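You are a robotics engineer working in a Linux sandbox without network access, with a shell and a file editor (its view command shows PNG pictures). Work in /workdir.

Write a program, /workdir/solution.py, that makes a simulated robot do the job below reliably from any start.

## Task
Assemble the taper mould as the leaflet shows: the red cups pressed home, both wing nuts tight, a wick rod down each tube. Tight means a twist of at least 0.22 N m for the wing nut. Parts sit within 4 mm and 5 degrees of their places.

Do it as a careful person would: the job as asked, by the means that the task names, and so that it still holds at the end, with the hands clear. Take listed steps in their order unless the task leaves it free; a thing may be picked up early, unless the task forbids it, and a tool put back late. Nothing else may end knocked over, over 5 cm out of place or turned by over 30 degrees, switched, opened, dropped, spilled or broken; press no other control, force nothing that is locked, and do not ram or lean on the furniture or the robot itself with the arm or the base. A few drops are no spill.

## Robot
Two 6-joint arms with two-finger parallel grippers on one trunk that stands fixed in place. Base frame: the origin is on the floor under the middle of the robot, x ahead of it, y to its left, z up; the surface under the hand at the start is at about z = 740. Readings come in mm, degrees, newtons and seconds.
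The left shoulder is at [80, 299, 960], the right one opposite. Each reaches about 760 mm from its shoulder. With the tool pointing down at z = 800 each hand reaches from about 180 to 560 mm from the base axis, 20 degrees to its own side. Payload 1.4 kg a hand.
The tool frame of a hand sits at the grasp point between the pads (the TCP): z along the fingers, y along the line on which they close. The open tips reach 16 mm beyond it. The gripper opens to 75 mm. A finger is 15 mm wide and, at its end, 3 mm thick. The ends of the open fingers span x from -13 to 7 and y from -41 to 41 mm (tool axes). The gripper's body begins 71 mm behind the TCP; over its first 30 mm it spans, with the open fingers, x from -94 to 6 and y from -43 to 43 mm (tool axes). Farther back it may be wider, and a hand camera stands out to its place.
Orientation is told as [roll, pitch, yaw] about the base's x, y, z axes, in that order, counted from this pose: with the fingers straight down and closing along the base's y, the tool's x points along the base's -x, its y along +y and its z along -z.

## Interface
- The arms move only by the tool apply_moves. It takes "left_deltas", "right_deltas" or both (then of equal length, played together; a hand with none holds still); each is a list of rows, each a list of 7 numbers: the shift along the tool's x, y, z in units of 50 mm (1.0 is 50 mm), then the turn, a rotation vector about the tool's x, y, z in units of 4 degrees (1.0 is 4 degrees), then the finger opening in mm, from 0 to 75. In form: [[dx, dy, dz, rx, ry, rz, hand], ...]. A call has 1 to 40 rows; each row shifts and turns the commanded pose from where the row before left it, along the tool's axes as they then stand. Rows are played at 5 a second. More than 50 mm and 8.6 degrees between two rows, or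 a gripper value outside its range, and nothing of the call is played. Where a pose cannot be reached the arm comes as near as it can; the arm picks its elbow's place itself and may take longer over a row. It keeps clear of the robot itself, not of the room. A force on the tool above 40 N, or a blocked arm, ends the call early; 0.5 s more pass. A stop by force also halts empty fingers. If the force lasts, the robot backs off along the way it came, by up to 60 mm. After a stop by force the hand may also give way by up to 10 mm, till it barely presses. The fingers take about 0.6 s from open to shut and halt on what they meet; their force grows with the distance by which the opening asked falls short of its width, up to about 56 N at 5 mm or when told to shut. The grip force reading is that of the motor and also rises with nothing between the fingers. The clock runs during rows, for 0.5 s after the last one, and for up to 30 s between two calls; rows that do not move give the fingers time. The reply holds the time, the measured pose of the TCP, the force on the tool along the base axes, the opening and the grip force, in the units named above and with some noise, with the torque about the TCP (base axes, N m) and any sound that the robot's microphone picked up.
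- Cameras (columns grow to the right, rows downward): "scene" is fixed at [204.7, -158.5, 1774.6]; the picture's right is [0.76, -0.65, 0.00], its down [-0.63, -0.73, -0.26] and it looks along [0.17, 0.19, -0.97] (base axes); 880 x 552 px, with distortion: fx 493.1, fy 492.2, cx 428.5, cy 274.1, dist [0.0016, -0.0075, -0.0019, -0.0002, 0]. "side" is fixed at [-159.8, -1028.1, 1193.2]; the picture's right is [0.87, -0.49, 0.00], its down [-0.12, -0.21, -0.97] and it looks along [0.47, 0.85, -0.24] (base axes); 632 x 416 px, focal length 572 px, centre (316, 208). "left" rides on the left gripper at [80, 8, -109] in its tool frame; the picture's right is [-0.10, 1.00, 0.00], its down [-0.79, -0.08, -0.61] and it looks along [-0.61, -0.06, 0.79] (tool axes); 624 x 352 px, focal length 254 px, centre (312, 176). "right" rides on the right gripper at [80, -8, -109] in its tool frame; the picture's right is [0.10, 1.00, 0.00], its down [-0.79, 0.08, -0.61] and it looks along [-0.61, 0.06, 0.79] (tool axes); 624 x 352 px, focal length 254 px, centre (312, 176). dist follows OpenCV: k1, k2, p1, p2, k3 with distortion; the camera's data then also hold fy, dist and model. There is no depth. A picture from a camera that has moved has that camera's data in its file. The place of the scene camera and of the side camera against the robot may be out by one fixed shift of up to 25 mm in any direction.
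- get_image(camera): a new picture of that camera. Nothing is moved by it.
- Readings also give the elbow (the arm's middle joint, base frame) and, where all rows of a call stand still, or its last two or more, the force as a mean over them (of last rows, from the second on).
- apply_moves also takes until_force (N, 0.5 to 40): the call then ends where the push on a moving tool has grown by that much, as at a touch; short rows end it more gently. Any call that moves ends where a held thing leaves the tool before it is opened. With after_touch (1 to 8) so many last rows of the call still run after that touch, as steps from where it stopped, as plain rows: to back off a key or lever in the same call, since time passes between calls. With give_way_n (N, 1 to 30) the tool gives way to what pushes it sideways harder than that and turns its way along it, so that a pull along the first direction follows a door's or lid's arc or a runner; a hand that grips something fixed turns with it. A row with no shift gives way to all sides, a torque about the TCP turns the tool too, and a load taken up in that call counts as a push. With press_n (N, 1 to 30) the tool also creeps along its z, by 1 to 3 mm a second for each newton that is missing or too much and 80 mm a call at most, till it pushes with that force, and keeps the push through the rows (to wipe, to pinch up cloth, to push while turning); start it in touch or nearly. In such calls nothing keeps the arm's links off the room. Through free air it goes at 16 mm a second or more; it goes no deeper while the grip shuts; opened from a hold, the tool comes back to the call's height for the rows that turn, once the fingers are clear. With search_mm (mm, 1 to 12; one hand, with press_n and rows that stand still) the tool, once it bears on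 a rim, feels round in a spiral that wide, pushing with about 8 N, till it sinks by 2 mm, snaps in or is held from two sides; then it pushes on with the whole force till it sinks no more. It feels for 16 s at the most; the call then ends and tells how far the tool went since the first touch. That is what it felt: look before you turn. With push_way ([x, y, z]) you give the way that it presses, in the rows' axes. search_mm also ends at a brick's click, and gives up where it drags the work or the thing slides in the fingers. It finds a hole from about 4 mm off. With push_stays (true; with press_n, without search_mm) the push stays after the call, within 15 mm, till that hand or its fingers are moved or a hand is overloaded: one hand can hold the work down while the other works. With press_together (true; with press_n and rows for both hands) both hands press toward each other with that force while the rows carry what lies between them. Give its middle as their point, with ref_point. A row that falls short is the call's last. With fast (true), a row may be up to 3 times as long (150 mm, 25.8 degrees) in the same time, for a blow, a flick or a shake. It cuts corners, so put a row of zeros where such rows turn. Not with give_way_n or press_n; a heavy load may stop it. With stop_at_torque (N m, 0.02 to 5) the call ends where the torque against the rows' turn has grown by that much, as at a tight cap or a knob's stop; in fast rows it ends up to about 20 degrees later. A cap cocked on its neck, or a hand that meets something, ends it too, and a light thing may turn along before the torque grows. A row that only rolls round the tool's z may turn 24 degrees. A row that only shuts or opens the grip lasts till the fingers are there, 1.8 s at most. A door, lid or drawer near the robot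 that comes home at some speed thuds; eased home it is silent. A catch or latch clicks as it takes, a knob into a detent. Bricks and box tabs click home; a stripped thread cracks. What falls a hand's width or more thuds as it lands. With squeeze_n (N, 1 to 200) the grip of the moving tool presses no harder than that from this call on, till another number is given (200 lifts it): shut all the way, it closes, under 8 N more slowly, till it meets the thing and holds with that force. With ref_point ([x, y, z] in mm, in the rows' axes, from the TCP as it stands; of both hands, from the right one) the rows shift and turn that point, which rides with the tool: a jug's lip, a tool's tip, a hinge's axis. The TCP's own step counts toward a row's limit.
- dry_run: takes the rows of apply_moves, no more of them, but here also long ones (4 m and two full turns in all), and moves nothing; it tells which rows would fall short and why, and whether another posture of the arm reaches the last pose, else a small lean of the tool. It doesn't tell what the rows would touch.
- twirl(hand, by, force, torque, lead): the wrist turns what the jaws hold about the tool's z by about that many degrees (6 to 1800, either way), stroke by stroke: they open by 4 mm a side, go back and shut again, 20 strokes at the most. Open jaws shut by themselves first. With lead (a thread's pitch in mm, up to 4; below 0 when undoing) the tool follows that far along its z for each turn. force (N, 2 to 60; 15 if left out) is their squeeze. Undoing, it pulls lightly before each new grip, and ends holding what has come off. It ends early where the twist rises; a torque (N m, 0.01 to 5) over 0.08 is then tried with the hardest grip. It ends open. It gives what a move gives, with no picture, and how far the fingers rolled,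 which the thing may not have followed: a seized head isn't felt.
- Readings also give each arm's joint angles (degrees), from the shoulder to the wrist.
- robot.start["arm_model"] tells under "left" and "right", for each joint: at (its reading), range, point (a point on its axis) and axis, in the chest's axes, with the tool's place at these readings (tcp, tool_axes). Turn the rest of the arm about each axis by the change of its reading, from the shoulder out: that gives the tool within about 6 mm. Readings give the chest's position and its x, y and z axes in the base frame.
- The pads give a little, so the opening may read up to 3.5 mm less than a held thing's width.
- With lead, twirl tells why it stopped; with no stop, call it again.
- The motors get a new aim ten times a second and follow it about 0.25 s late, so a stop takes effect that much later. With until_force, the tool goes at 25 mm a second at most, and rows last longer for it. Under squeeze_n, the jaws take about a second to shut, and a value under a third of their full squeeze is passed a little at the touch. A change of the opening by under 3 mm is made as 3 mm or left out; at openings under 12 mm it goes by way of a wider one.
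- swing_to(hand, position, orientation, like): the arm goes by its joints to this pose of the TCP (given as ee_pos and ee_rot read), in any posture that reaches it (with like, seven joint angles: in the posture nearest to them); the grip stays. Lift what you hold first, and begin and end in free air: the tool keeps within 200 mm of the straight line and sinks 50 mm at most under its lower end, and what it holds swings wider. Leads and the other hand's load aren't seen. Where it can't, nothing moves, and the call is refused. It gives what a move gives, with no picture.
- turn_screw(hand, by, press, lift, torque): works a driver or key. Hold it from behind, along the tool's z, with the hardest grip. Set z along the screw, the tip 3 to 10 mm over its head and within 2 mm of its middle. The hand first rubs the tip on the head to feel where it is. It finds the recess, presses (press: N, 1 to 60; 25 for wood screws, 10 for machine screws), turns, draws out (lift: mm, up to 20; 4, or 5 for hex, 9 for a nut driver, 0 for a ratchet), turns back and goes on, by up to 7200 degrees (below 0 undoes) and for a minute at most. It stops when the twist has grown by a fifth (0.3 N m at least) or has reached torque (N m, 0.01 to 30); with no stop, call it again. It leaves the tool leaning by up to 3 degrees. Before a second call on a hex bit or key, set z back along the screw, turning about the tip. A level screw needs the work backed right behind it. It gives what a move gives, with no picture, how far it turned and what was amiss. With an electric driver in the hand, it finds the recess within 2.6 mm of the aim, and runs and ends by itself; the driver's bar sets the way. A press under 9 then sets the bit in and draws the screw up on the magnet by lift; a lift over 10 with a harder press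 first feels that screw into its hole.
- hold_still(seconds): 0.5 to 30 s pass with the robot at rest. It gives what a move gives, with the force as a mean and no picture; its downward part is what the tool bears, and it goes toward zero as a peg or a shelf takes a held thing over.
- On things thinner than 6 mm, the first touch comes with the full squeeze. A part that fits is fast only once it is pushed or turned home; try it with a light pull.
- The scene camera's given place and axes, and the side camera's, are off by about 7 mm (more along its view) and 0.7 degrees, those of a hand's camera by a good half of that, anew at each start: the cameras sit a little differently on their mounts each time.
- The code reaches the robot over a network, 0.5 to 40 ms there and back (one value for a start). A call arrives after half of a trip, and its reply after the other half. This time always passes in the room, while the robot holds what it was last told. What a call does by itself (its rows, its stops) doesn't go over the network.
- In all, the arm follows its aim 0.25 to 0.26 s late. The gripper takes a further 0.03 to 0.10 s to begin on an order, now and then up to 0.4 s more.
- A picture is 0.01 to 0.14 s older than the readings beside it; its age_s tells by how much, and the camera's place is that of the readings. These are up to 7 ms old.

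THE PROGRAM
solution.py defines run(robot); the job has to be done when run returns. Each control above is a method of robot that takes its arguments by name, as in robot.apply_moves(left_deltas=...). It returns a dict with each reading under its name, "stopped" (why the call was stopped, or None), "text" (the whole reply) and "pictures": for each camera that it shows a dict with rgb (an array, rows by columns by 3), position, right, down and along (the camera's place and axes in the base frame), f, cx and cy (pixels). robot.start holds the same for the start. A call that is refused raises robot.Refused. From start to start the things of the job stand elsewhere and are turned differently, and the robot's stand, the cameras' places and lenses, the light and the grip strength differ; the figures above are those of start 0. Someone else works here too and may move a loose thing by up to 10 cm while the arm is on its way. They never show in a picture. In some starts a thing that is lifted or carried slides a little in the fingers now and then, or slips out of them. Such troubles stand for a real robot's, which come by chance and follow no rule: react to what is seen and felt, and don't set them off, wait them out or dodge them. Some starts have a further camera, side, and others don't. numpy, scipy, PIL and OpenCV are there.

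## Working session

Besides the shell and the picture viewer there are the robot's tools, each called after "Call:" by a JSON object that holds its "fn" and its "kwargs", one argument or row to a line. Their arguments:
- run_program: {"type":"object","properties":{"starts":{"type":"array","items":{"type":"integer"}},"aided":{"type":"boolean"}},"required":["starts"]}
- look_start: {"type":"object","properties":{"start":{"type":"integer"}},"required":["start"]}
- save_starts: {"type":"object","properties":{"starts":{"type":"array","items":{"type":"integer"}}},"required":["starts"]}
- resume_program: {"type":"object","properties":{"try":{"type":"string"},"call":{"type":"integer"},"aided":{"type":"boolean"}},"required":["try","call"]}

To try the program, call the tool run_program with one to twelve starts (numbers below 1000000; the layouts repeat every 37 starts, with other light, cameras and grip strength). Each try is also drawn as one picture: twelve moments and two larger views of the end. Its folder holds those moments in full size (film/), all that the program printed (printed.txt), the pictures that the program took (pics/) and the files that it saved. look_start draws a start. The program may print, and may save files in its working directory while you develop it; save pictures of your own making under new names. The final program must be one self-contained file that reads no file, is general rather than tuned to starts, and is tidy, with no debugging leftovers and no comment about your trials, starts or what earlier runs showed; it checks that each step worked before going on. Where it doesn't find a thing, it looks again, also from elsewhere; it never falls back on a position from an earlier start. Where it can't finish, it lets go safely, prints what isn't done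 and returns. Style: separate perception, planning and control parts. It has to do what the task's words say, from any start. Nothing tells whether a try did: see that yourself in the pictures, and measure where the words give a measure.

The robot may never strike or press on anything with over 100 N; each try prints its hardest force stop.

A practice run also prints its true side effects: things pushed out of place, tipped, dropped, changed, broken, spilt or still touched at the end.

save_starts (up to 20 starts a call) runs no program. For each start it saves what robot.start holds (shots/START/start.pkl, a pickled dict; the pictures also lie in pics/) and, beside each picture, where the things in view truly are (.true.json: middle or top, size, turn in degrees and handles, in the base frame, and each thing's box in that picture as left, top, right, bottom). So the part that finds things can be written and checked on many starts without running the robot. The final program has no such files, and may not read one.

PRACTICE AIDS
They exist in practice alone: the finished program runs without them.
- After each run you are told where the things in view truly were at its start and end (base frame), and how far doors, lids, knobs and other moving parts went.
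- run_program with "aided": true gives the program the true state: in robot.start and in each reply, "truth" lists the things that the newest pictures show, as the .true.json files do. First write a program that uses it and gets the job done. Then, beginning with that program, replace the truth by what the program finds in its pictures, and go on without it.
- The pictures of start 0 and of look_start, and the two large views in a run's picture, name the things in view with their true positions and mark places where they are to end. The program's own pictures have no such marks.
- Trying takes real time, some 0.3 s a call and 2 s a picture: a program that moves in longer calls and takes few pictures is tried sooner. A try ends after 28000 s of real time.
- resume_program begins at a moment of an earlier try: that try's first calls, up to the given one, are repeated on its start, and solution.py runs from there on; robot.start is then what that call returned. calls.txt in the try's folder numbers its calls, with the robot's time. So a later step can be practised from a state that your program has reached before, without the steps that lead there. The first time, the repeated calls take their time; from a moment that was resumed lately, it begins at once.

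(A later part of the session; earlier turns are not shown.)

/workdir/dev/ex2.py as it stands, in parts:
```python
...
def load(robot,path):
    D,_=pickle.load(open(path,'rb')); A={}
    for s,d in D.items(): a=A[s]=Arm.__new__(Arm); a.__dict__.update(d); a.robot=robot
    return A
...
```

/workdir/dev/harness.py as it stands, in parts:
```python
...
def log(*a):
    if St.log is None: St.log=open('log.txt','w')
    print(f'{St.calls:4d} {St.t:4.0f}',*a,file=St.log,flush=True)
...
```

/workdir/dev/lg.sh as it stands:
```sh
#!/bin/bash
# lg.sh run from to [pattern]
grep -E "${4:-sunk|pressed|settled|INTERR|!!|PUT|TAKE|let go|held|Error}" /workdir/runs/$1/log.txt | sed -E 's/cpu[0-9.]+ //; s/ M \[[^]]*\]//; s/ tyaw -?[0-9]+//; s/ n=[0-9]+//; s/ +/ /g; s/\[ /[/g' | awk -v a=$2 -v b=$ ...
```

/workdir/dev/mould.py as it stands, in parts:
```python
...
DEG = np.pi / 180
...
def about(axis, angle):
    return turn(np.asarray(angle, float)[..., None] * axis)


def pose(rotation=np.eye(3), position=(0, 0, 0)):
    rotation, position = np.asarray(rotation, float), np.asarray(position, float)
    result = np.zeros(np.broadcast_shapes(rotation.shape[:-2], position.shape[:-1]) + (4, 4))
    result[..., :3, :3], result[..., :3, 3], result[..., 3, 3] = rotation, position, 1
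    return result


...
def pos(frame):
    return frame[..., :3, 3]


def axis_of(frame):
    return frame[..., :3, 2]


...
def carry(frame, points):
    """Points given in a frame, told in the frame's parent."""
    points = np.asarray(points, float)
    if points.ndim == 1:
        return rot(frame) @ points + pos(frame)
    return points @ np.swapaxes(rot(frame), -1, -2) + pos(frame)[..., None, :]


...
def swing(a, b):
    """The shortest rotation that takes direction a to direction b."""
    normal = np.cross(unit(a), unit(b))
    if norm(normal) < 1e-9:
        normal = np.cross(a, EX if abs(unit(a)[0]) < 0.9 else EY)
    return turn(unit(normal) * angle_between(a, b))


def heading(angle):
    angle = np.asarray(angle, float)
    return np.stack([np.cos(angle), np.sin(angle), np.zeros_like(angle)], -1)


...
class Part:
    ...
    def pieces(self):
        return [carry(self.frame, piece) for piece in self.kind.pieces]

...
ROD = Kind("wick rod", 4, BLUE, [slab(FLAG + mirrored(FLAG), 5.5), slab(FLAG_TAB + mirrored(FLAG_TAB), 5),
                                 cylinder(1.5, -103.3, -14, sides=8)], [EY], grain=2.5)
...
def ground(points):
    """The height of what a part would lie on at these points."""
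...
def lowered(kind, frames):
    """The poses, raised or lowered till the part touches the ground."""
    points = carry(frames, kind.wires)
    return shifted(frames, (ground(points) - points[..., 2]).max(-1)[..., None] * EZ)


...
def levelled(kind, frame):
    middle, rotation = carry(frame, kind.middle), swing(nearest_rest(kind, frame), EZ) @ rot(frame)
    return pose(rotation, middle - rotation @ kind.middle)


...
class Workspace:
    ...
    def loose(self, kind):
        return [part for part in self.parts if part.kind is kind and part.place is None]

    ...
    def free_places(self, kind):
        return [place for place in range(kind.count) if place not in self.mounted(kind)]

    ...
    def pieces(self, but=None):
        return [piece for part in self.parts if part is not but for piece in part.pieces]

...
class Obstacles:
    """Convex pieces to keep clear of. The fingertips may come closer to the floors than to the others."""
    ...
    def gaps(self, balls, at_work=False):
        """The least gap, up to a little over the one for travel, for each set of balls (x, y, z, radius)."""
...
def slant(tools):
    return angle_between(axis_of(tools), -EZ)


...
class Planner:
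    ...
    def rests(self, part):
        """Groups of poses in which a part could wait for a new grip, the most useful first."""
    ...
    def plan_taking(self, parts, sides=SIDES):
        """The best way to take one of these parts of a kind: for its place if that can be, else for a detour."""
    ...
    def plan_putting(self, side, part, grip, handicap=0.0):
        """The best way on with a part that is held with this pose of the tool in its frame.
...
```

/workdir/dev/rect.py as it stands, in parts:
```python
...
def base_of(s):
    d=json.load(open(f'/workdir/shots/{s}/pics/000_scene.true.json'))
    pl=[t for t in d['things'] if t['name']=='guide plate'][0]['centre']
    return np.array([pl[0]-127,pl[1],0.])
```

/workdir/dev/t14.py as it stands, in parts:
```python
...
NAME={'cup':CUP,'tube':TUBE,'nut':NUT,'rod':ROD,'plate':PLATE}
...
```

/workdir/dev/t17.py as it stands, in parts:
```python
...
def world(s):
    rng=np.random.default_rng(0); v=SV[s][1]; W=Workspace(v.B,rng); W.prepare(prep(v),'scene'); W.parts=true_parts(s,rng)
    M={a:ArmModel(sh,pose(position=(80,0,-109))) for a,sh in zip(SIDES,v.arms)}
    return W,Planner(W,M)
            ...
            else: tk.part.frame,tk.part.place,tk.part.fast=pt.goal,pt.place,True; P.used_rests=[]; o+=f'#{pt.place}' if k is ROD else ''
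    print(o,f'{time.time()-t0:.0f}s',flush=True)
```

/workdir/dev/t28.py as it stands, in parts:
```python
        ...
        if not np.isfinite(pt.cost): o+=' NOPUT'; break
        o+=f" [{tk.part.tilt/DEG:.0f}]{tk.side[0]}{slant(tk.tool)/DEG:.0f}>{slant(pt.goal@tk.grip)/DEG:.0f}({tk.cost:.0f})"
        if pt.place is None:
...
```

View /workdir/tmp/a.png

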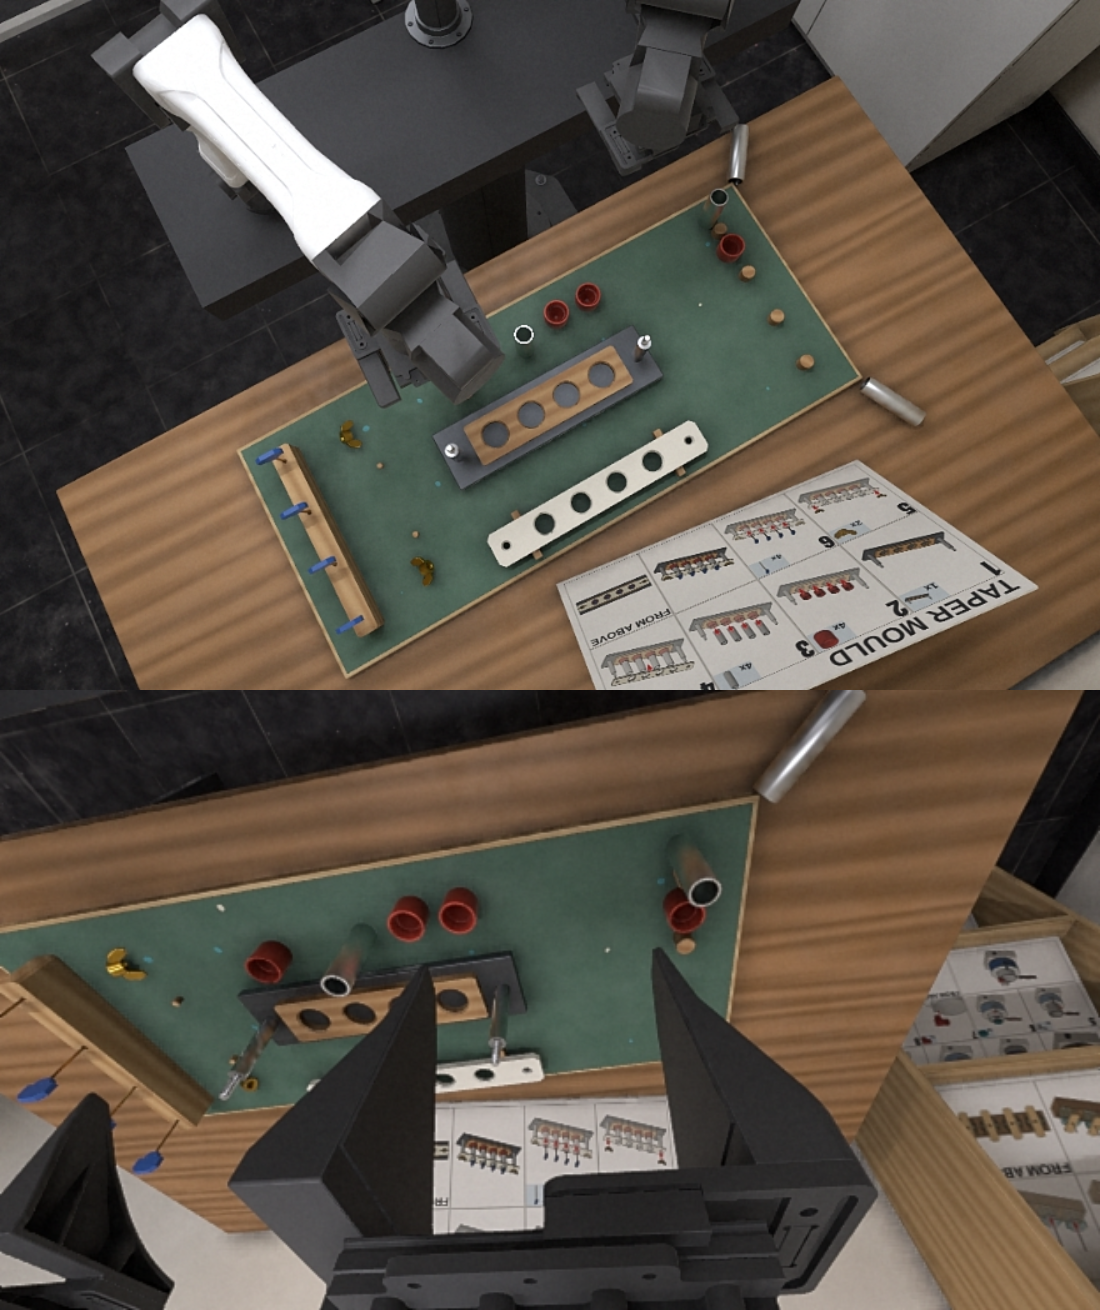

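```bash
cd /workdir/dev; cat > t42.py <<'EOF'
"""planner on randomly fallen / displaced parts: t42.py kind n"""
from t17 import *
kind=NAME[sys.argv[1]]; rng=np.random.default_rng(int(sys.argv[3]) if len(sys.argv)>3 else 0); bad=0; N=int(sys.argv[2]); res=[]
def scene(s,kind):
    W,P=world(s)
    for k in ORDER[:ORDER.index(kind)]:
        for p,i in zip(W.loose(k),W.free_places(k)): p.frame=PLACES[k][i]; p.place=i; p.fast=True
    L=W.loose(kind); t=L[rng.integers(len(L))]; order=range(4) if kind is not ROD else [3,2,1,0]
    if kind is not ROD: order=rng.permutation(kind.count)
    n=rng.integers(kind.count)
    for p,i in zip([p for p in L if p is not t][:n],order): p.frame=PLACES[kind][i]; p.place=i; p.fast=True
    return W,P,t
def play(W,P,t):
    o='';n=0
    while t.place is None and n<5:
        n+=1; tk=P.plan_taking([t])
        if not np.isfinite(tk.cost): return o+' FAIL',False
        W.parts.remove(t); pt=P.plan_putting(tk.side,t,tk.grip); W.parts.append(t)
        if not np.isfinite(pt.cost): return o+' NOPUT',False
        o+=f" {tk.side[0]}{slant(tk.tool)/DEG:.0f}>{slant(pt.goal@tk.grip)/DEG:.0f}({tk.cost:.0f})"
        if pt.place is None:
            f=pt.goal; P.used_rests.append(f)
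            if kind in(NUT,CUP) and axis_of(f)[2]>.7: f=pose(swing(axis_of(f),EZ)@rot(f),pos(f))
            t.frame=lowered(kind,levelled(kind,f)); o+='s'
        else: t.place=pt.place
    return o,t.place is not None
for i in range(N):
    s=rng.integers(37); W,P,t=scene(s,kind)
    while True:
        c=t.middle*(1,1,0)+heading(rng.uniform(0,7))*rng.uniform(0,100)
        if kind is ROD: c=np.array([rng.uniform(-140,160),rng.uniform(-400,150),0])
        up=kind.rests[rng.integers(len(kind.rests))] if kind is NUT else kind.rests[-1]
        R=about(EZ,rng.uniform(0,7))@swing(up,EZ); f=lowered(kind,pose(R,c-R@kind.middle)); pts=carry(f,kind.wires)
        if np.ptp(ground(pts))<1 and ground(pts).max()<=MAT_TOP and c[0]>-195 and Obstacles(W.pieces(t)+FIXTURES+(W.leaflet or []),[]).gaps(np.pad(pts,((0,0),(0,1))))>2: break
    t.frame=f; t0=time.time(); o,ok=play(W,P,t); bad+=not ok
    print(s,base_of(s)[:2].astype(int),c[:2].astype(int),'dir',round(np.arctan2(*axis_of(f)[[1,0]])/DEG),'tilt',round(Part(kind,f).tilt/DEG),o,f'{time.time()-t0:.0f}s',flush=True)
print(kind.name,'bad',bad,'of',N)
EOF
(OMP_NUM_THREADS=1 timeout 550 python3 t42.py rod 40 > ../tmp/p0.txt 2>&1 &  OMP_NUM_THREADS=1 timeout 550 python3 t42.py tube 100 > ../tmp/p1.txt 2>&1; wait); cat ../tmp/p0.txt; grep -E "FAIL|NOPUT|bad|\([3-9][0-9]\)" ../tmp/p1.txt
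```

```text
31 [410 -70] [-108  -53] dir -78 tilt 90  r0>0(29)s r0>0(29)s r0>0(29)s r0>0(29)s r0>0(29)s 6s
9 [510 -70] [  87 -126] dir 122 tilt 90  FAIL 0s
8 [460 -20] [-101   75] dir -66 tilt 90  r0>0(29)s r0>0(28)s r0>0(29)s r0>0(29)s r0>0(29)s 5s
15 [460 -20] [-85  84] dir -124 tilt 90  r23>23(29)s r7>8(29)s r0>0(29)s r0>0(29)s r0>0(29)s 10s
10 [460  30] [ -89 -182] dir -85 tilt 90  r0>0(29)s r0>0(28)s r0>0(29)s r0>0(29)s r0>0(29)s 8s
35 [460 -20] [-80  44] dir 106 tilt 90  l23>23(29)s l0>0(28)s l0>0(29)s l0>0(29)s l0>0(29)s 7s
19 [ 460 -120] [ -72 -200] dir 77 tilt 90  r0>0(29)s r0>0(29)s r0>0(29)s r0>0(29)s r0>0(29)s 9s
6 [ 510 -120] [106 140] dir -112 tilt 90  FAIL 0s
0 [460  30] [ 86 102] dir 101 tilt 90  l15>15(29)s l0>0(29)s l0>0(28)s l0>0(28)s l0>0(29)s 7s
36 [460  30] [103 148] dir 51 tilt 90  FAIL 0s
29 [510 -20] [  68 -219] dir -20 tilt 90  FAIL 0s
14 [510  30] [  -4 -182] dir 3 tilt 90  FAIL 0s
21 [410  30] [ 67 102] dir -120 tilt 90  l8>8(92)s l0>0(28)s l0>0(29)s l0>0(29)s l0>0(29)s 8s
23 [510 -70] [ -12 -181] dir -9 tilt 90  FAIL 0s
12 [ 510 -120] [  18 -275] dir -138 tilt 90  FAIL 0s
3 [510 -20] [  -1 -242] dir 2 tilt 90  FAIL 0s
18 [510  30] [  61 -107] dir -113 tilt 90  FAIL 0s
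25 [410 -70] [-93  -8] dir -111 tilt 90  r8>8(29)s r0>0(29)s r0>0(29)s r0>0(29)s r0>0(29)s 6s
7 [510  80] [ 106 -180] dir 28 tilt 90  FAIL 0s
13 [510 -20] [  18 -204] dir 166 tilt 90  r0>0(30)s r0>0(29)s r0>0(29)s r0>0(29)s r0>0(29)s 9s
32 [510 -70] [  37 -212] dir 32 tilt 90  FAIL 0s
20 [510 -70] [-115   81] dir -72 tilt 90  r0>0(29)s r0>0(29)s r0>0(29)s r0>0(29)s r0>0(29)s 11s
3 [510 -20] [ 79 -87] dir -89 tilt 90  FAIL 0s
0 [460  30] [-114 -222] dir -78 tilt 90  r0>0(29)s r0>0(28)s r0>0(28)s r0>0(29)s r0>0(29)s 8s
31 [410 -70] [ -13 -191] dir -42 tilt 90  FAIL 0s
33 [510  30] [  72 -272] dir -32 tilt 90  FAIL 0s
2 [460 -20] [134  13] dir 20 tilt 90  FAIL 0s
24 [510  80] [-101 -198] dir 63 tilt 90  FAIL 0s
0 [460  30] [-66  -1] dir 101 tilt 90  FAIL 0s
10 [460  30] [  75 -180] dir 110 tilt 90  r8>8(30)s r0>0(28)s r0>0(29)s r0>0(29)s r0>0(29)s 8s
6 [ 510 -120] [146  -5] dir -84 tilt 90  FAIL 0s
34 [510  80] [  84 -141] dir 41 tilt 90  FAIL 0s
15 [460 -20] [133  26] dir -11 tilt 90  FAIL 0s
31 [410 -70] [ -10 -235] dir -58 tilt 90  FAIL 0s
19 [ 460 -120] [ -85 -141] dir -52 tilt 90  r8>8(22)s r52>38(8) 1s
3 [510 -20] [ -12 -261] dir -120 tilt 90  r0>0(29)s r0>0(29)s r0>0(29)s r0>0(29)s r0>0(29)s 8s
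32 [510 -70] [-82  21] dir 102 tilt 90  l15>15(29)s l15>15(29)s l0>0(28)s l0>0(29)s l0>0(29)s 9s
7 [510  80] [-126   45] dir -86 tilt 90  r8>8(29)s r7>8(29)s r7>8(29)s r0>0(29)s r0>0(29)s 10s
22 [460  30] [  49 -234] dir 162 tilt 90  r0>0(29)s r0>0(28)s r0>0(28)s r0>0(29)s r0>0(29)s 8s
18 [510  30] [ 126 -198] dir -112 tilt 90  FAIL 0s
wick rod bad 39 of 40
15 [460 -20] [188 265] dir 95 tilt 90  FAIL 0s
14 [510  30] [-193  349] dir 154 tilt 90  l33>60(47)s r15>15(0) 1s
32 [510 -70] [ 81 168] dir 69 tilt 90  l33>60(63)s r15>15(0) 1s
18 [510  30] [ 75 139] dir -108 tilt 90  FAIL 0s
12 [ 510 -120] [242 230] dir -176 tilt 90  FAIL 0s
tube bad 3 of 100
```

```bash
cd /workdir/dev; W=190 ./lg.sh 025_start127 690 740 'INTERR|!!|PUT|TAKE|let go|took|SEARCH|searched|confirm|held'; echo; W=190 ./lg.sh 025_start145 470 640 'INTERR|!!|PUT|TAKE|let go|took|SEARCH|searched|confirm'; grep -h -B3 '!!.*left the tool' ../runs/02[0-5]_*/log.txt | grep -E 'left the tool|took|PUT' | cut -c1-110 | head -50
```

```text
 691 1560 look148 r 63/70 s3 m[0.2 0.3 0.1] hf 14/30 s2 d[-0.8 0.5 -0.5 -0.6 0.2 0. ] held rod [3.5 -25.6 828.3] tilt 1 err [2.5 -0.6 0.3] ttilt 2
 692 1561 let go rod [3.5 -25.6 828.3] tilt 1 err [4.5 0.4 0.3] ttilt 0 tcp [-4.9 -25.1 883.7] sl 35 F [0.5 0.1 -0.7] w 15.4 g 0
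 694 1562 confirm wick rod yaw 178 ev 1.00 0.87 0.83 rod [0. -26. 827.7] tilt 0 err [1. 0. -0.3] ttilt 0
 695 1568 TAKE left rod [0. -26. 827.7] tilt 0 err [1. 0. -0.3] ttilt 0 cost 1.0 slant 23 open 29
 697 1574 confirm wick rod yaw -2 ev 1.00 0.68 0.82 rod [0. -26. 827.7] tilt 0 err [1. 0. -0.3] ttilt 0
 702 1585 !! stopped in row 1 (left hand): the held thing left the tool; the commanded pose is now the measured one
 702 1585 INTERR Trying again: stopped in row 1 (left hand): the held thing left the tool; the commanded pose is now the measured one.
 705 1589 TAKE left rod [0. -26. 827.7] tilt 0 err [1. 0. -31.3] ttilt 1 cost 1.0 slant 23 open 29
 707 1590 confirm wick rod yaw 158 ev 1.00 0.83 0.86 rod [0. -26. 827.7] tilt 0 err [0. -1. -0.3] ttilt 0
 712 1603 took tcp [-2.5 -24.8 885.3] sl 23 F [0.4 -1.2 0.4] w 5.4 g 22
 713 1603 look152 l 130/160 s3 m[0. -0.2 -0. ] hf 17/28 s1 d[0.4 -0.3 -0. -0.3 -0.4 -0.4] held rod [0.2 -25.3 827.7] tilt 0 err [0.2 0.7 -0.3] ttilt 0
 714 1606 PUT 2 cost 0.5 [0. 26. 874.] slant 23
 716 1608 look153 l 128/145 s4 m[-0.1 -0.4 -0.3] hf 18/28 s0 d[0.2 -0.2 -0. -0.3 -0. -0.1] held rod [-1.6 24.3 933.3] tilt 1 err [0.4 0.3 0.3] ttilt 1
 719 1613 look154 l 125/143 s5 m[0.1 -0.6 0.2] hf 20/28 s0 d[0.3 -0.2 -0.1 -0.2 -0.3 -0. ] held rod [0.3 25.9 929.8] tilt 0 err [0.3 0.9 -0.2] ttilt 0
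 722 1620 look155 l 149/158 s4 m[0.2 0.1 -0.4] hf 15/28 s1 d[0.4 -0.4 -0.2 -0.3 -0.6 -0.1] held rod [0.5 23.7 828.8] tilt 1 err [0.5 -0.3 -0.2] ttilt 0
 723 1621 let go rod [0.5 23.7 828.8] tilt 1 err [0.5 -1.3 0.8] ttilt 0 tcp [-2.4 24.5 886.5] sl 23 F [0.3 -0.3 -1.4] w 15.4 g 0
 725 1622 confirm wick rod yaw 0 ev 1.00 0.80 0.80 rod [0. 26. 827.7] tilt 0 err [0. 1. -0.3] ttilt 0
 726 1628 TAKE right rod [-26.5 -320. 810.1] tilt 0 err [-1.5 1. 0.1] ttilt 1 cost 2.0 slant 30 open 29
 735 1646 took tcp [-27.6 -325.8 866.6] sl 31 F [-1.5 -0.3 0. ] w 5.4 g 23
 736 1646 look159 r 203/216 s5 m[0.2 0.3 0.3] hf 22/31 s0 d[0.5 0.1 0.5 -0.3 -0.2 0.1] held rod [-25.8 -320.2 810.1] tilt 0 err [0.2 -0.2 0.1] ttilt 0
 737 1648 PUT 1 cost 0.9 [0. -26. 874.] slant 31
 739 1654 look160 r 104/118 s1 m[-0.1 0.3 -0.1] hf 18/31 s0 d[0.5 0.1 0.3 -0.4 0.3 -0.1] held rod [-1. -29.4 931.4] tilt 1 err [-0. -0.4 0.4] ttilt 0

 474 1001 took tcp [-117.6 -71.1 769.3] sl 10 F [0.7 0.3 1.7] w 36.9 g 21
 476 1003 PUT 0 cost 0.4 [0. -132. 866.] slant 16
 491 1029 let go nut [0.1 -132. 871.5] tilt 1 err [0.1 -0. 0.5] ttilt 0 tcp [0.4 -131.9 877. ] sl 13 F [1.7 0.9 0.5] w 47.9 g 0
 493 1031 confirm wing nut yaw 120 ev 1.00 0.73 0.94 nut [0. -132. 871.] tilt 0 err [0. 0. 0.] ttilt 0
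 495 1035 confirm wing nut yaw 121 ev 1.00 0.65 0.84 nut [0. -132. 870.5] tilt 0 err [0. 0. -0.5] ttilt 0
 548 1267 !! stopped in row 6 (right hand): the torque grew by the amount asked; the commanded pose is now the measured one
 558 1278 confirm wing nut yaw 98 ev 1.00 0.51 0.90 nut [0. -132. 863.3] tilt 0 err [0. 0. 0.3] ttilt 0
 559 1284 TAKE left rod [-96.6 -318.2 809.3] tilt 1 err [-1.6 0.8 -0.7] ttilt 1 cost 4.2 slant 52 open 29
 571 1307 took tcp [-97.7 -310.2 861.2] sl 51 F [-1.2 1.4 0.7] w 5.5 g 23
 576 1311 PUT 3 cost inf [0. 78. 874.] slant 52
 579 1316 !! stopped in row 5 (left hand): the held thing left the tool; the commanded pose is now the measured one
 579 1316 INTERR Trying again: stopped in row 5 (left hand): the held thing left the tool; the commanded pose is now the measured one.
 580 1317 !! heard: thud
 582 1319 SEARCH wick rod
 614 1415 searched wick rod missing False
 614 1415 TAKE right rod [-24.4 -319.5 810.1] tilt 2 err [-0.4 0.5 0.1] ttilt 1 cost 12.5 slant 39 open 29
 623 1436 took tcp [-28. -327.2 867.9] sl 38 F [-0.8 -0.1 0. ] w 5.3 g 22
 625 1438 PUT 0 cost 10.9 [0. -78. 874.] slant 37
 637 1468 let go rod [-0. -78.6 828. ] tilt 1 err [-0. -0.6 -0. ] ttilt 0 tcp [-8. -77.4 885.8] sl 38 F [0.2 -0.5 0.5] w 15.4 g 0
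 639 1470 confirm wick rod yaw 16 ev 1.00 0.63 0.34 rod [0. -78. 827.7] tilt 0 err [0. 0. -0.3] ttilt 0
 639 1470 SEARCH wick rod
  45   89    !! stopped in row 5 (right hand): the held thing left the tool; the commanded pose is now the mea
 309  638    !! stopped in row 5 (right hand): the held thing left the tool; the commanded pose is now the mea
 107  185  took tcp [-116.8  236.2  811.3] sl 1 F [ 0.3 -0.2 -1. ] M [0 0 2] w 26.7 g 4
 107  185  PUT 2 cost 0.0 cpu0.0 [  0.  26. 782.] slant 0
 108  187    !! stopped in row 6 (left hand): the held thing left the tool; the commanded pose is now the meas
 311  567  took tcp [-102.5 -242.6  798.5] sl 8 F [-0.8  0.  -1. ] M [1 2 0] w 36.9 g 23
 311  567  PUT None cost 23.3 cpu0.3 [-120.   -77.5  762.6] slant 6
 312  569    !! stopped in row 6 (right hand): the held thing left the tool; the commanded pose is now the mea
 352  650  took tcp [-124.6   16.6  794.2] sl 6 F [-0.4  0.1 -0.1] M [ 0  1 -1] w 36.8 g 22
 352  650  PUT 0 cost 0.1 cpu0.0 [   0. -132.  866.] slant 8
 353  652    !! stopped in row 6 (right hand): the held thing left the tool; the commanded pose is now the mea
 347  690  took tcp [-123.7  -37.7  768.2] sl 49 F [ 0.6 -1.1  1. ] M [-2  1 -1] w 36.7 g 22
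 349  692    !! stopped in row 5 (right hand): the held thing left the tool; the commanded pose is now the mea
 316  630  PUT None cost 12.9 cpu0.1 [-120.9   14.1  761.4] slant 52
 317  637    !! stopped in row 27 (right hand): the held thing left the tool; the commanded pose is now the me
 224  409  PUT 2 cost 0.9 cpu0.0 [  0.  26. 782.] slant 23
 225  410    !! stopped in row 3 (right hand): the held thing left the tool; the commanded pose is now the mea
 659 1455  PUT None cost 19.7 cpu0.1 [-121.4   31.1  768. ] slant 25
 660 1461    !! stopped in row 20 (right hand): the held thing left the tool; the commanded pose is now the me
 685 1523  took tcp [-123.   -45.9  770.2] sl 37 F [-0.3  0.   1.4] M [ 0  0 -3] w 36.3 g 21
 687 1524    !! stopped in row 4 (left hand): the held thing left the tool; the commanded pose is now the meas
 510 1101  took tcp [-126.3  -37.7  770.2] sl 38 F [ 0.6 -0.7  1.9] M [ 0  0 -4] w 36.1 g 21
 512 1102    !! stopped in row 4 (right hand): the held thing left the tool; the commanded pose is now the mea
 702 1585    !! stopped in row 1 (left hand): the held thing left the tool; the commanded pose is now the meas
 576 1311  PUT 3 cost inf cpu0.1 [  0.  78. 874.] slant 52
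 579 1316    !! stopped in row 5 (left hand): the held thing left the tool; the commanded pose is now the meas
 127  238  PUT None cost 12.4 cpu0.4 [-105.   -30.   773.5] slant 57
 128  245    !! stopped in row 26 (right hand): the held thing left the tool; the commanded pose is now the me
 248  453  PUT 0 cost 0.8 cpu0.0 [  0. -78. 826.] slant 31
 249  455    !! stopped in row 6 (left hand): the held thing left the tool; the commanded pose is now the meas
 326  615    !! stopped in row 1 (right hand): the held thing left the tool; the commanded pose is now the mea
 362  668  took tcp [ -91.8 -406.9  758.2] sl 21 F [-1.   0.2  1.5] M [-4 -6  1] w 36.2 g 21
 364  670    !! stopped in row 4 (right hand): the held thing left the tool; the commanded pose is now the mea
```

```bash
cd /workdir/dev; ls ../runs/025_start145/ ../runs/025_start145/film | head -40; tail -22 ../runs/025_start145/log.txt | grep rod; OMP_NUM_THREADS=1 python3 - <<'EOF'
from harness import *
import glob
seen=set()
for f in sorted(glob.glob('/workdir/runs/025_start145/views/*.pkl'))[118:]:
    w=pickle.load(open(f,'rb'))
    for k,c,y,t in w.truth:
        if k is ROD and t>10 and (key:=(tuple((c/6).round()),t)) not in seen: seen.add(key); print(f[-7:-4],c,y,t)
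EOF
```

```text
../runs/025_start145/:
calls.txt
ck
film
film.png
log.txt
mould_used.py
pics
printed.txt
rec.pkl
solution.py
views

../runs/025_start145/film:
00_0s.png
01_74s.png
02_127s.png
03_259s.png
04_506s.png
05_785s.png
06_947s.png
07_1301s.png
08_1645s.png
09_2150s.png
10_2385s.png
11_2648s.png
1066 2640 INTERR Trying again: no way to take a wick rod.
1069 2648    * 3 rod [  0.   78.  827.7] tilt 0 err [ 1.   0.  -0.3] ttilt 0 tyaw 179
1069 2648    * None rod [ 100.1 -139.6  755.6] tilt 90
1069 2648    * 2 rod [  0.   26.  827.7] tilt 0 err [ 1.   0.  -0.3] ttilt 0 tyaw -180
126 [-499.  135.   49.] 32.0 90
170 [ 12.  35. 938.] -180.0 17
171 [ 17.  26. 927.] 180.0 17
172 [ 17.  26. 928.] 180.0 17
173 [ 19.  31. 939.] 180.0 21
174 [ 37.  28. 937.] -180.0 29
176 [ 33. -21. 938.] -179.0 28
179 [ 34. -23. 945.] -180.0 28
180 [ 35. -23. 936.] -180.0 27
182 [ 35. -24. 936.] -179.0 26
185 [ 32. -25. 938.] -180.0 23
187 [ 30. -22. 930.] -179.0 22
188 [ 30. -25. 939.] -180.0 22
190 [ 30. -26. 932.] -180.0 21
198 [ 30. -24. 933.] 180.0 21
201 [ 31. -23. 834.] 179.0 20
202 [ 65. -57. 756.] -170.0 90
```

```bash
cd /workdir/dev; W=190 ./lg.sh 025_start145 575 1066 'INTERR|!!|PUT|TAKE|let go|took|SEARCH|searched|revised' | cut -c1-150 | head -70; python3 -c "
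import cv2,numpy as np
a=[cv2.imread('/workdir/runs/025_start145/film/'+n) for n in('07_1301s.png','08_1645s.png','10_2385s.png','11_2648s.png')]
print(a[0].shape); a=[cv2.resize(x,(800,int(800*x.shape[0]/x.shape[1]))) for x in a]
cv2.imwrite('/workdir/tmp/a.png',np.vstack([np.hstack(a[:2]),np.hstack(a[2:])]))"
```

```text
 576 1311 PUT 3 cost inf [0. 78. 874.] slant 52
 579 1316 !! stopped in row 5 (left hand): the held thing left the tool; the commanded pose is now the measured one
 579 1316 INTERR Trying again: stopped in row 5 (left hand): the held thing left the tool; the commanded pose is now the measured one.
 580 1317 !! heard: thud
 582 1319 SEARCH wick rod
 614 1415 searched wick rod missing False
 614 1415 TAKE right rod [-24.4 -319.5 810.1] tilt 2 err [-0.4 0.5 0.1] ttilt 1 cost 12.5 slant 39 open 29
 616 1422 revised rod [-24.4 -320. 810. ] tilt 1 err [-0.4 0. 0. ] ttilt 1
 618 1423 revised rod [-24. -320.1 810. ] tilt 2 err [-0. -0.1 -0. ] ttilt 1
 623 1436 took tcp [-28. -327.2 867.9] sl 38 F [-0.8 -0.1 0. ] w 5.3 g 22
 625 1438 PUT 0 cost 10.9 [0. -78. 874.] slant 37
 637 1468 let go rod [-0. -78.6 828. ] tilt 1 err [-0. -0.6 -0. ] ttilt 0 tcp [-8. -77.4 885.8] sl 38 F [0.2 -0.5 0.5] w 15.4 g 0
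 639 1470 SEARCH wick rod
 681 1590 searched wick rod missing True
 681 1590 TAKE left rod [0. -78. 827.7] tilt 0 err [0. 0. -0.3] ttilt 0 cost 2.3 slant 38 open 29
 683 1595 revised rod [0. -78. 827.7] tilt 0 err [0. 0. -0.3] ttilt 0
 688 1607 took tcp [-5.4 -78.8 884.5] sl 38 F [-0.3 0.3 0.2] w 5.4 g 23
 690 1611 PUT 3 cost 1.2 [0. 78. 874.] slant 38
 706 1639 let go rod [1.4 77.9 828.8] tilt 0 err [2.4 -0.1 0.8] ttilt 0 tcp [-4.2 78. 885.6] sl 38 F [0.9 0.7 1.4] w 15.4 g 0
 709 1645 TAKE right rod [49. -327.8 809.6] tilt 11 err [5. -7.8 -0.4] ttilt 1 cost 4.7 slant 44 open 29
 711 1650 revised rod [49. -328.2 809.6] tilt 11 err [5. -8.2 -0.4] ttilt 1
 713 1652 revised rod [49. -328.3 809.6] tilt 11 err [5. -8.3 -0.4] ttilt 1
 718 1664 took tcp [40.6 -324.2 866.5] sl 44 F [0.8 0.6 1.3] w 5.9 g 23
 720 1666 PUT 2 cost 2.7 [0. 26. 874.] slant 53
 742 1740 INTERR Trying again: the wick rod doesn't go in.
 745 1744 PUT 2 cost 2.7 [0. 26. 874.] slant 53
 767 1813 INTERR Trying again: the wick rod doesn't go in.
 769 1816 PUT 1 cost 11.3 [0. -26. 874.] slant 61
 793 1895 INTERR Trying again: the wick rod doesn't go in.
 795 1898 PUT 1 cost 11.3 [0. -26. 874.] slant 61
 817 1966 INTERR Trying again: the wick rod doesn't go in.
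 819 1969 PUT 1 cost 11.3 [0. -26. 874.] slant 61
 843 2049 INTERR Trying again: the wick rod doesn't go in.
 845 2052 PUT 1 cost 11.3 [0. -26. 874.] slant 61
 867 2121 INTERR Trying again: the wick rod doesn't go in.
 869 2123 PUT 1 cost 11.3 [0. -26. 874.] slant 61
 886 2184 INTERR Trying again: the wick rod doesn't go in.
 888 2186 PUT 1 cost 11.3 [0. -26. 874.] slant 61
 910 2255 INTERR Trying again: the wick rod doesn't go in.
 912 2258 PUT 1 cost 11.3 [0. -26. 874.] slant 61
 927 2313 INTERR Trying again: the wick rod doesn't go in.
 929 2316 PUT 1 cost 11.3 [0. -26. 874.] slant 61
 951 2384 INTERR Trying again: the wick rod doesn't go in.
 953 2387 PUT 1 cost 11.3 [0. -26. 874.] slant 61
 973 2436 let go rod [2.4 -24.4 830.4] tilt 1 tcp [-0. -24.1 889.7] sl 62 F [0.2 0.9 -0.7] w 15.1 g 0
 975 2438 INTERR Trying again: the wick rod isn't in its place.
 977 2440 SEARCH wick rod
1017 2546 searched wick rod missing True
1018 2552 TAKE right rod [115.2 -319.9 809.6] tilt 2 err [1.2 0.1 -0.4] ttilt 1 cost 5.3 slant 52 open 36
1020 2556 revised rod [115.2 -319.9 809.6] tilt 2 err [1.2 0.1 -0.4] ttilt 1
1022 2558 revised rod [115.2 -319.9 809.6] tilt 2 err [1.2 0.1 -0.4] ttilt 1
1027 2571 took tcp [110.4 -324.5 865.2] sl 52 F [0.2 0.3 1.6] w 5.4 g 22
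1029 2573 PUT 2 cost 2.6 [0. 26. 874.] slant 53
1047 2613 let go rod [1.8 26.8 830. ] tilt 0 err [2.8 0.8 2. ] ttilt 0 tcp [-4.4 24.9 885.2] sl 53 F [-0.2 0.1 1. ] w 15.4 g 0
1054 2623 INTERR Trying again: no way to take a wick rod.
1058 2629 INTERR Trying again: no way to take a wick rod.
1062 2634 INTERR Trying again: no way to take a wick rod.
1066 2640 INTERR Trying again: no way to take a wick rod.
(400, 640, 3)
```

View /workdir/tmp/a.png

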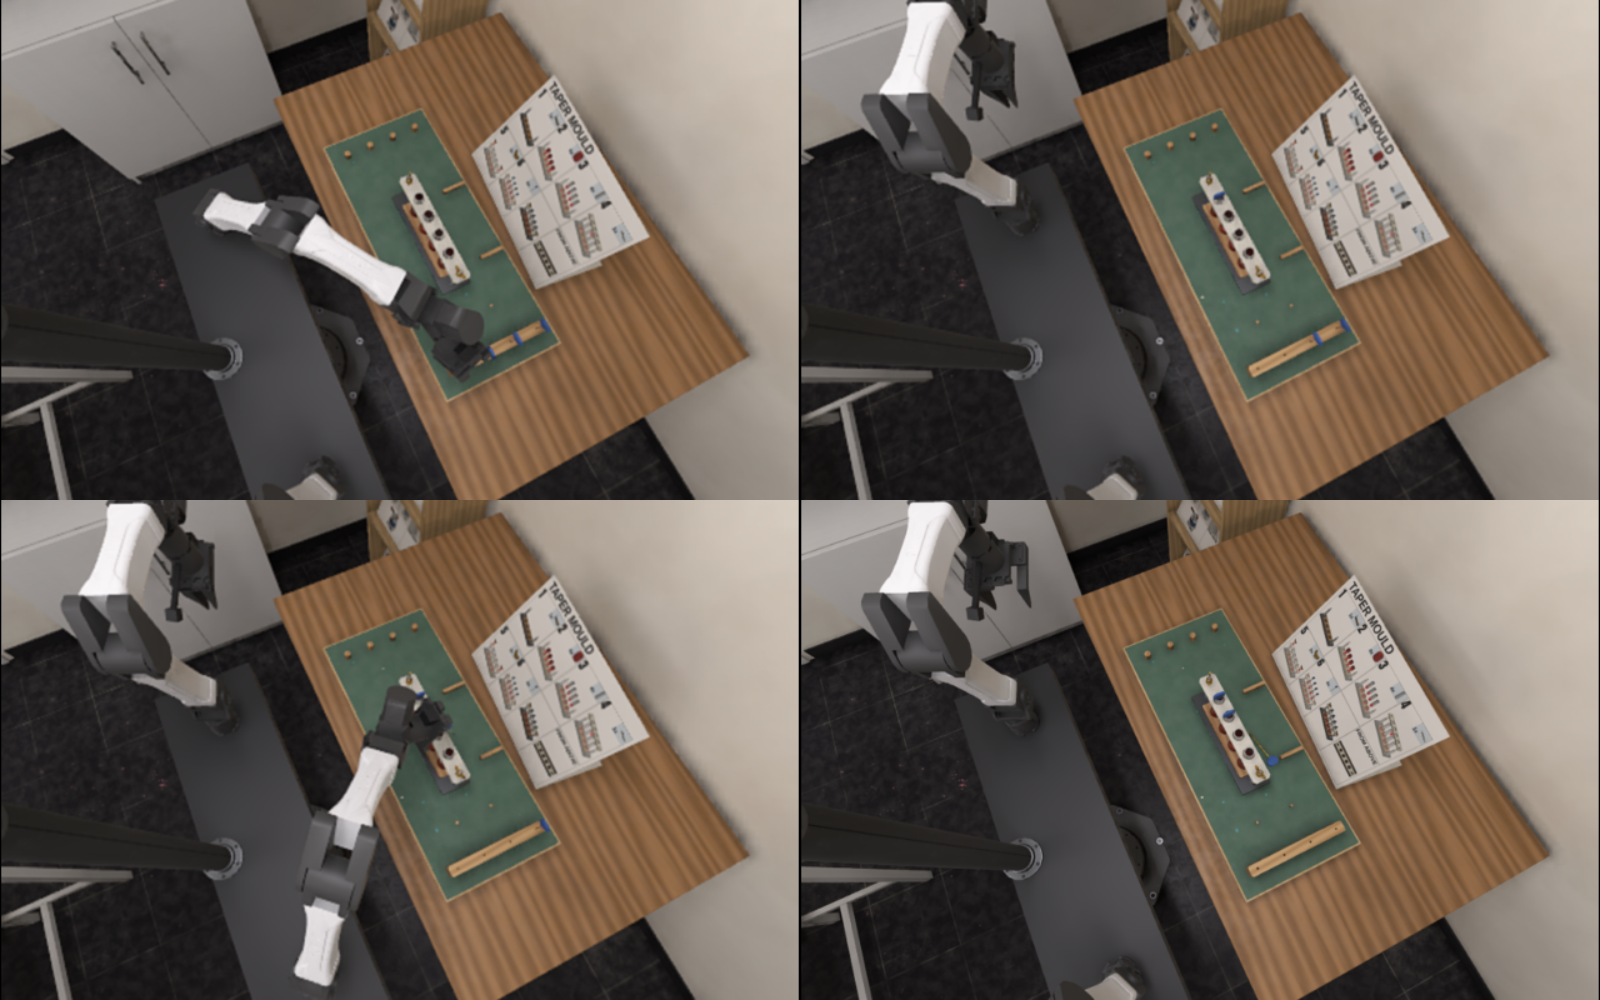

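```bash
cd /workdir/dev; OMP_NUM_THREADS=1 python3 - <<'EOF'
from harness import *
import glob,re
R=pickle.load(open('/workdir/runs/025_start145/rec.pkl','rb'))
for r in R:
    if 570<=r[0]<=582: print(r[0],round(r[1],1),r[2],pos(r[9]),round(slant(r[9])/DEG),r[4]/DEG,r[8])
print()
# where do slips happen, relative to the grasp
for f in sorted(glob.glob('/workdir/runs/0[12]*/log.txt')):
    L=open(f).read().split('\n')
    try: R=pickle.load(open(f.replace('log.txt','rec.pkl'),'rb'))
    except Exception: continue
    kind=None
    for l in L:
        m=re.match(r' *(\d+) +\d+ TAKE \w+ (\w+)',l)
        if m: kind=m.group(2)
        m=re.match(r' *(\d+) +\d+ +!!.*row (\d+).*left the tool',l)
        if m:
            c=int(m.group(1)); i=next((i for i,r in enumerate(R) if r[0]>=c),None)
            if i is None: continue
            j=i
            while j>0 and R[j-1][8]<=R[i-1][8]+1.5 and i-j<12: j-=1
            print(f.split('/')[3],kind,c,'row',m.group(2),'dt %.1f'%(R[i][1]-R[j][1]),'moved',pos(R[i][9])-pos(R[j][9]),'at',pos(R[i][9]),'w',R[j][8],R[i][8],[r[8] for r in R[i+1:i+3]])
EOF
```

```text
570 1304.0 left [ -97.9 -310.2  861. ] 51 [-53.3  56.  -43.  -63.5 -16.4 -15.2] 28.5
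571 1306.6 left [ -97.7 -310.2  861.2] 51 [-53.3  56.  -43.  -63.5 -16.4 -15.2] 5.5
573 1307.6 left [ -97.7 -310.2  861.2] 51 [-53.3  56.  -43.  -63.5 -16.4 -15.2] 5.5
575 1308.6 left [ -97.5 -310.2  861.2] 51 [-53.3  56.  -43.  -63.5 -16.4 -15.2] 5.5
576 1311.0 left [ -99.3 -311.4  908.1] 51 [-53.5  53.9 -50.4 -53.8 -16.3 -15.4] 5.6
577 1314.5 left [-128.6 -133.   961.7] 51 [-48.6  12.6   2.8 -66.7   2.9   0.4] 5.6
579 1316.2 left [-124.7 -131.   874. ] 51 [-48.4  20.8  14.4 -87.3   3.    0.4] 0.0
580 1317.1 left [-125.3 -131.7  874.4] 51 [-48.4  20.8  14.4 -87.3   3.    0.4] 0.0
581 1318.6 left [-123.2 -131.9  906.9] 51 [-48.3  17.4  10.1 -79.2   2.9   0.3] 0.0

015_start21 cup 161 row 9 dt 4.7 moved [121.6  35.5  41.3] at [ -0.4 -78.2 827.5] w 27.0 3.6 [0.0]
019_start10 None 447 row 5 dt 1.9 moved [0.9 0.2 0.3] at [   1.  -133.   869.5] w 34.8 16.8 []
022_start113 cup 45 row 5 dt 2.8 moved [ 1.  -0.8 29.4] at [-100.8   43.5  813. ] w 27.4 12.6 [0.0, 0.0]
022_start113 tube 309 row 5 dt 2.2 moved [-1.1  1.8 33.7] at [-200.   115.8  795. ] w 22.7 0.0 [0.0, 0.0]
022_start122 cup 108 row 6 dt 3.6 moved [ 46.  -44.2  86.2] at [-71.7 191.6 868.1] w 27.1 16.2 [0.0, 0.0]
022_start132 nut 312 row 6 dt 3.8 moved [  0.9 116.3  32. ] at [-101.7 -125.9  801.5] w 36.9 21.6 [2.3, 0.0]
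022_start146 nut 353 row 6 dt 3.8 moved [ 63.  -51.5  99.3] at [-62.3 -33.4 868.8] w 36.8 13.0 [0.0, 0.0]
025_start111 nut 349 row 5 dt 2.1 moved [ 0.6 -0.2 31.5] at [-123.1  -37.9  799.7] w 36.7 17.3 [0.0, 0.0]
025_start113 nut 317 row 27 dt 9.1 moved [-127.9  412.7  181.8] at [-109.6    6.3  939.9] w 36.7 0.0 [0.0, 0.0]
025_start114 cup 225 row 3 dt 3.3 moved [15.9 10.6 33.2] at [-103.8  -94.7  814.9] w 26.7 12.6 [0.0, 0.0]
025_start114 nut 660 row 20 dt 7.5 moved [-101.1  205.9   98.2] at [-74.9   0.9 866.2] w 30.6 0.0 [0.0, 0.0]
025_start114 nut 687 row 4 dt 1.2 moved [-0.6  2.1 17.3] at [-123.6  -43.9  787.5] w 36.3 24.9 [2.1, 0.0]
025_start127 nut 512 row 4 dt 1.8 moved [-1.3 -3.  18.1] at [-127.6  -40.7  788.3] w 36.1 7.3 [0.0, 0.0]
025_start127 rod 702 row 1 dt 40.2 moved [  3.4  -0.7 -85.5] at [ -4.9 -25.2 884.4] w 5.5 8.1 [5.5, 5.5]
025_start145 rod 579 row 5 dt 9.6 moved [-27.1 179.2  12.8] at [-124.7 -131.   874. ] w 5.5 0.0 [0.0, 0.0]
025_start146 cup 128 row 26 dt 8.3 moved [  89.9 -232.3   46.9] at [-87.3  28.  815. ] w 26.1 10.7 [0.0, 0.0]
025_start146 tube 249 row 6 dt 3.7 moved [  13.5 -105.2   60.1] at [133.7 271.8 882.2] w 22.6 0.0 [0.0, 0.0]
025_start146 nut 326 row 1 dt 38.7 moved [ -99.6 -371.4  -94.6] at [-100.2 -375.4  779.8] w 44.1 15.7 [15.7, 15.7]
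025_start146 nut 364 row 4 dt 2.1 moved [ 1.   0.6 23.2] at [ -90.8 -406.3  781.4] w 36.2 9.6 [0.0, 0.0]
```

```bash
cd /workdir/runs; grep -h "confirm wick rod" 02[25]_*/log.txt | sed -E 's/.*yaw (-?[0-9]+) ev ([0-9. ]+) rod.*ttilt ([0-9]+) tyaw (-?[0-9]+).*/\1 \4 tt\3 \2/' | awk '{d=($1-$2+450)%180-90; t=($2+450)%180-90; printf "%d/%d(%s) ", t, d, $6} END{print ""}'
```

```text
30/-158(yaw) -81/-196(yaw) -28/-221(yaw) 25/-246(yaw) -2/12(0.26) 0/-1(0.89) 0/-2(0.86) 0/-1(0.89) 0/-9(0.50) 0/0(0.88) 0/0(0.80) 0/-7(0.58) 0/-1(0.89) 0/-1(0.89) -1/-2(0.84) 0/0(0.89) 0/-1(0.91) 1/0(0.69) -2/0(0.83) -2/0(0.82) -22/0(0.86) 0/0(0.80) 1/1(0.81) 1/0(0.74) 0/16(0.34) 0/1(0.94) -1/2(0.91) -82/-203(yaw) 0/-9(0.36) -1/-1(0.95) 0/-1(0.89) 0/-2(0.89) 0/-1(0.84) 
```

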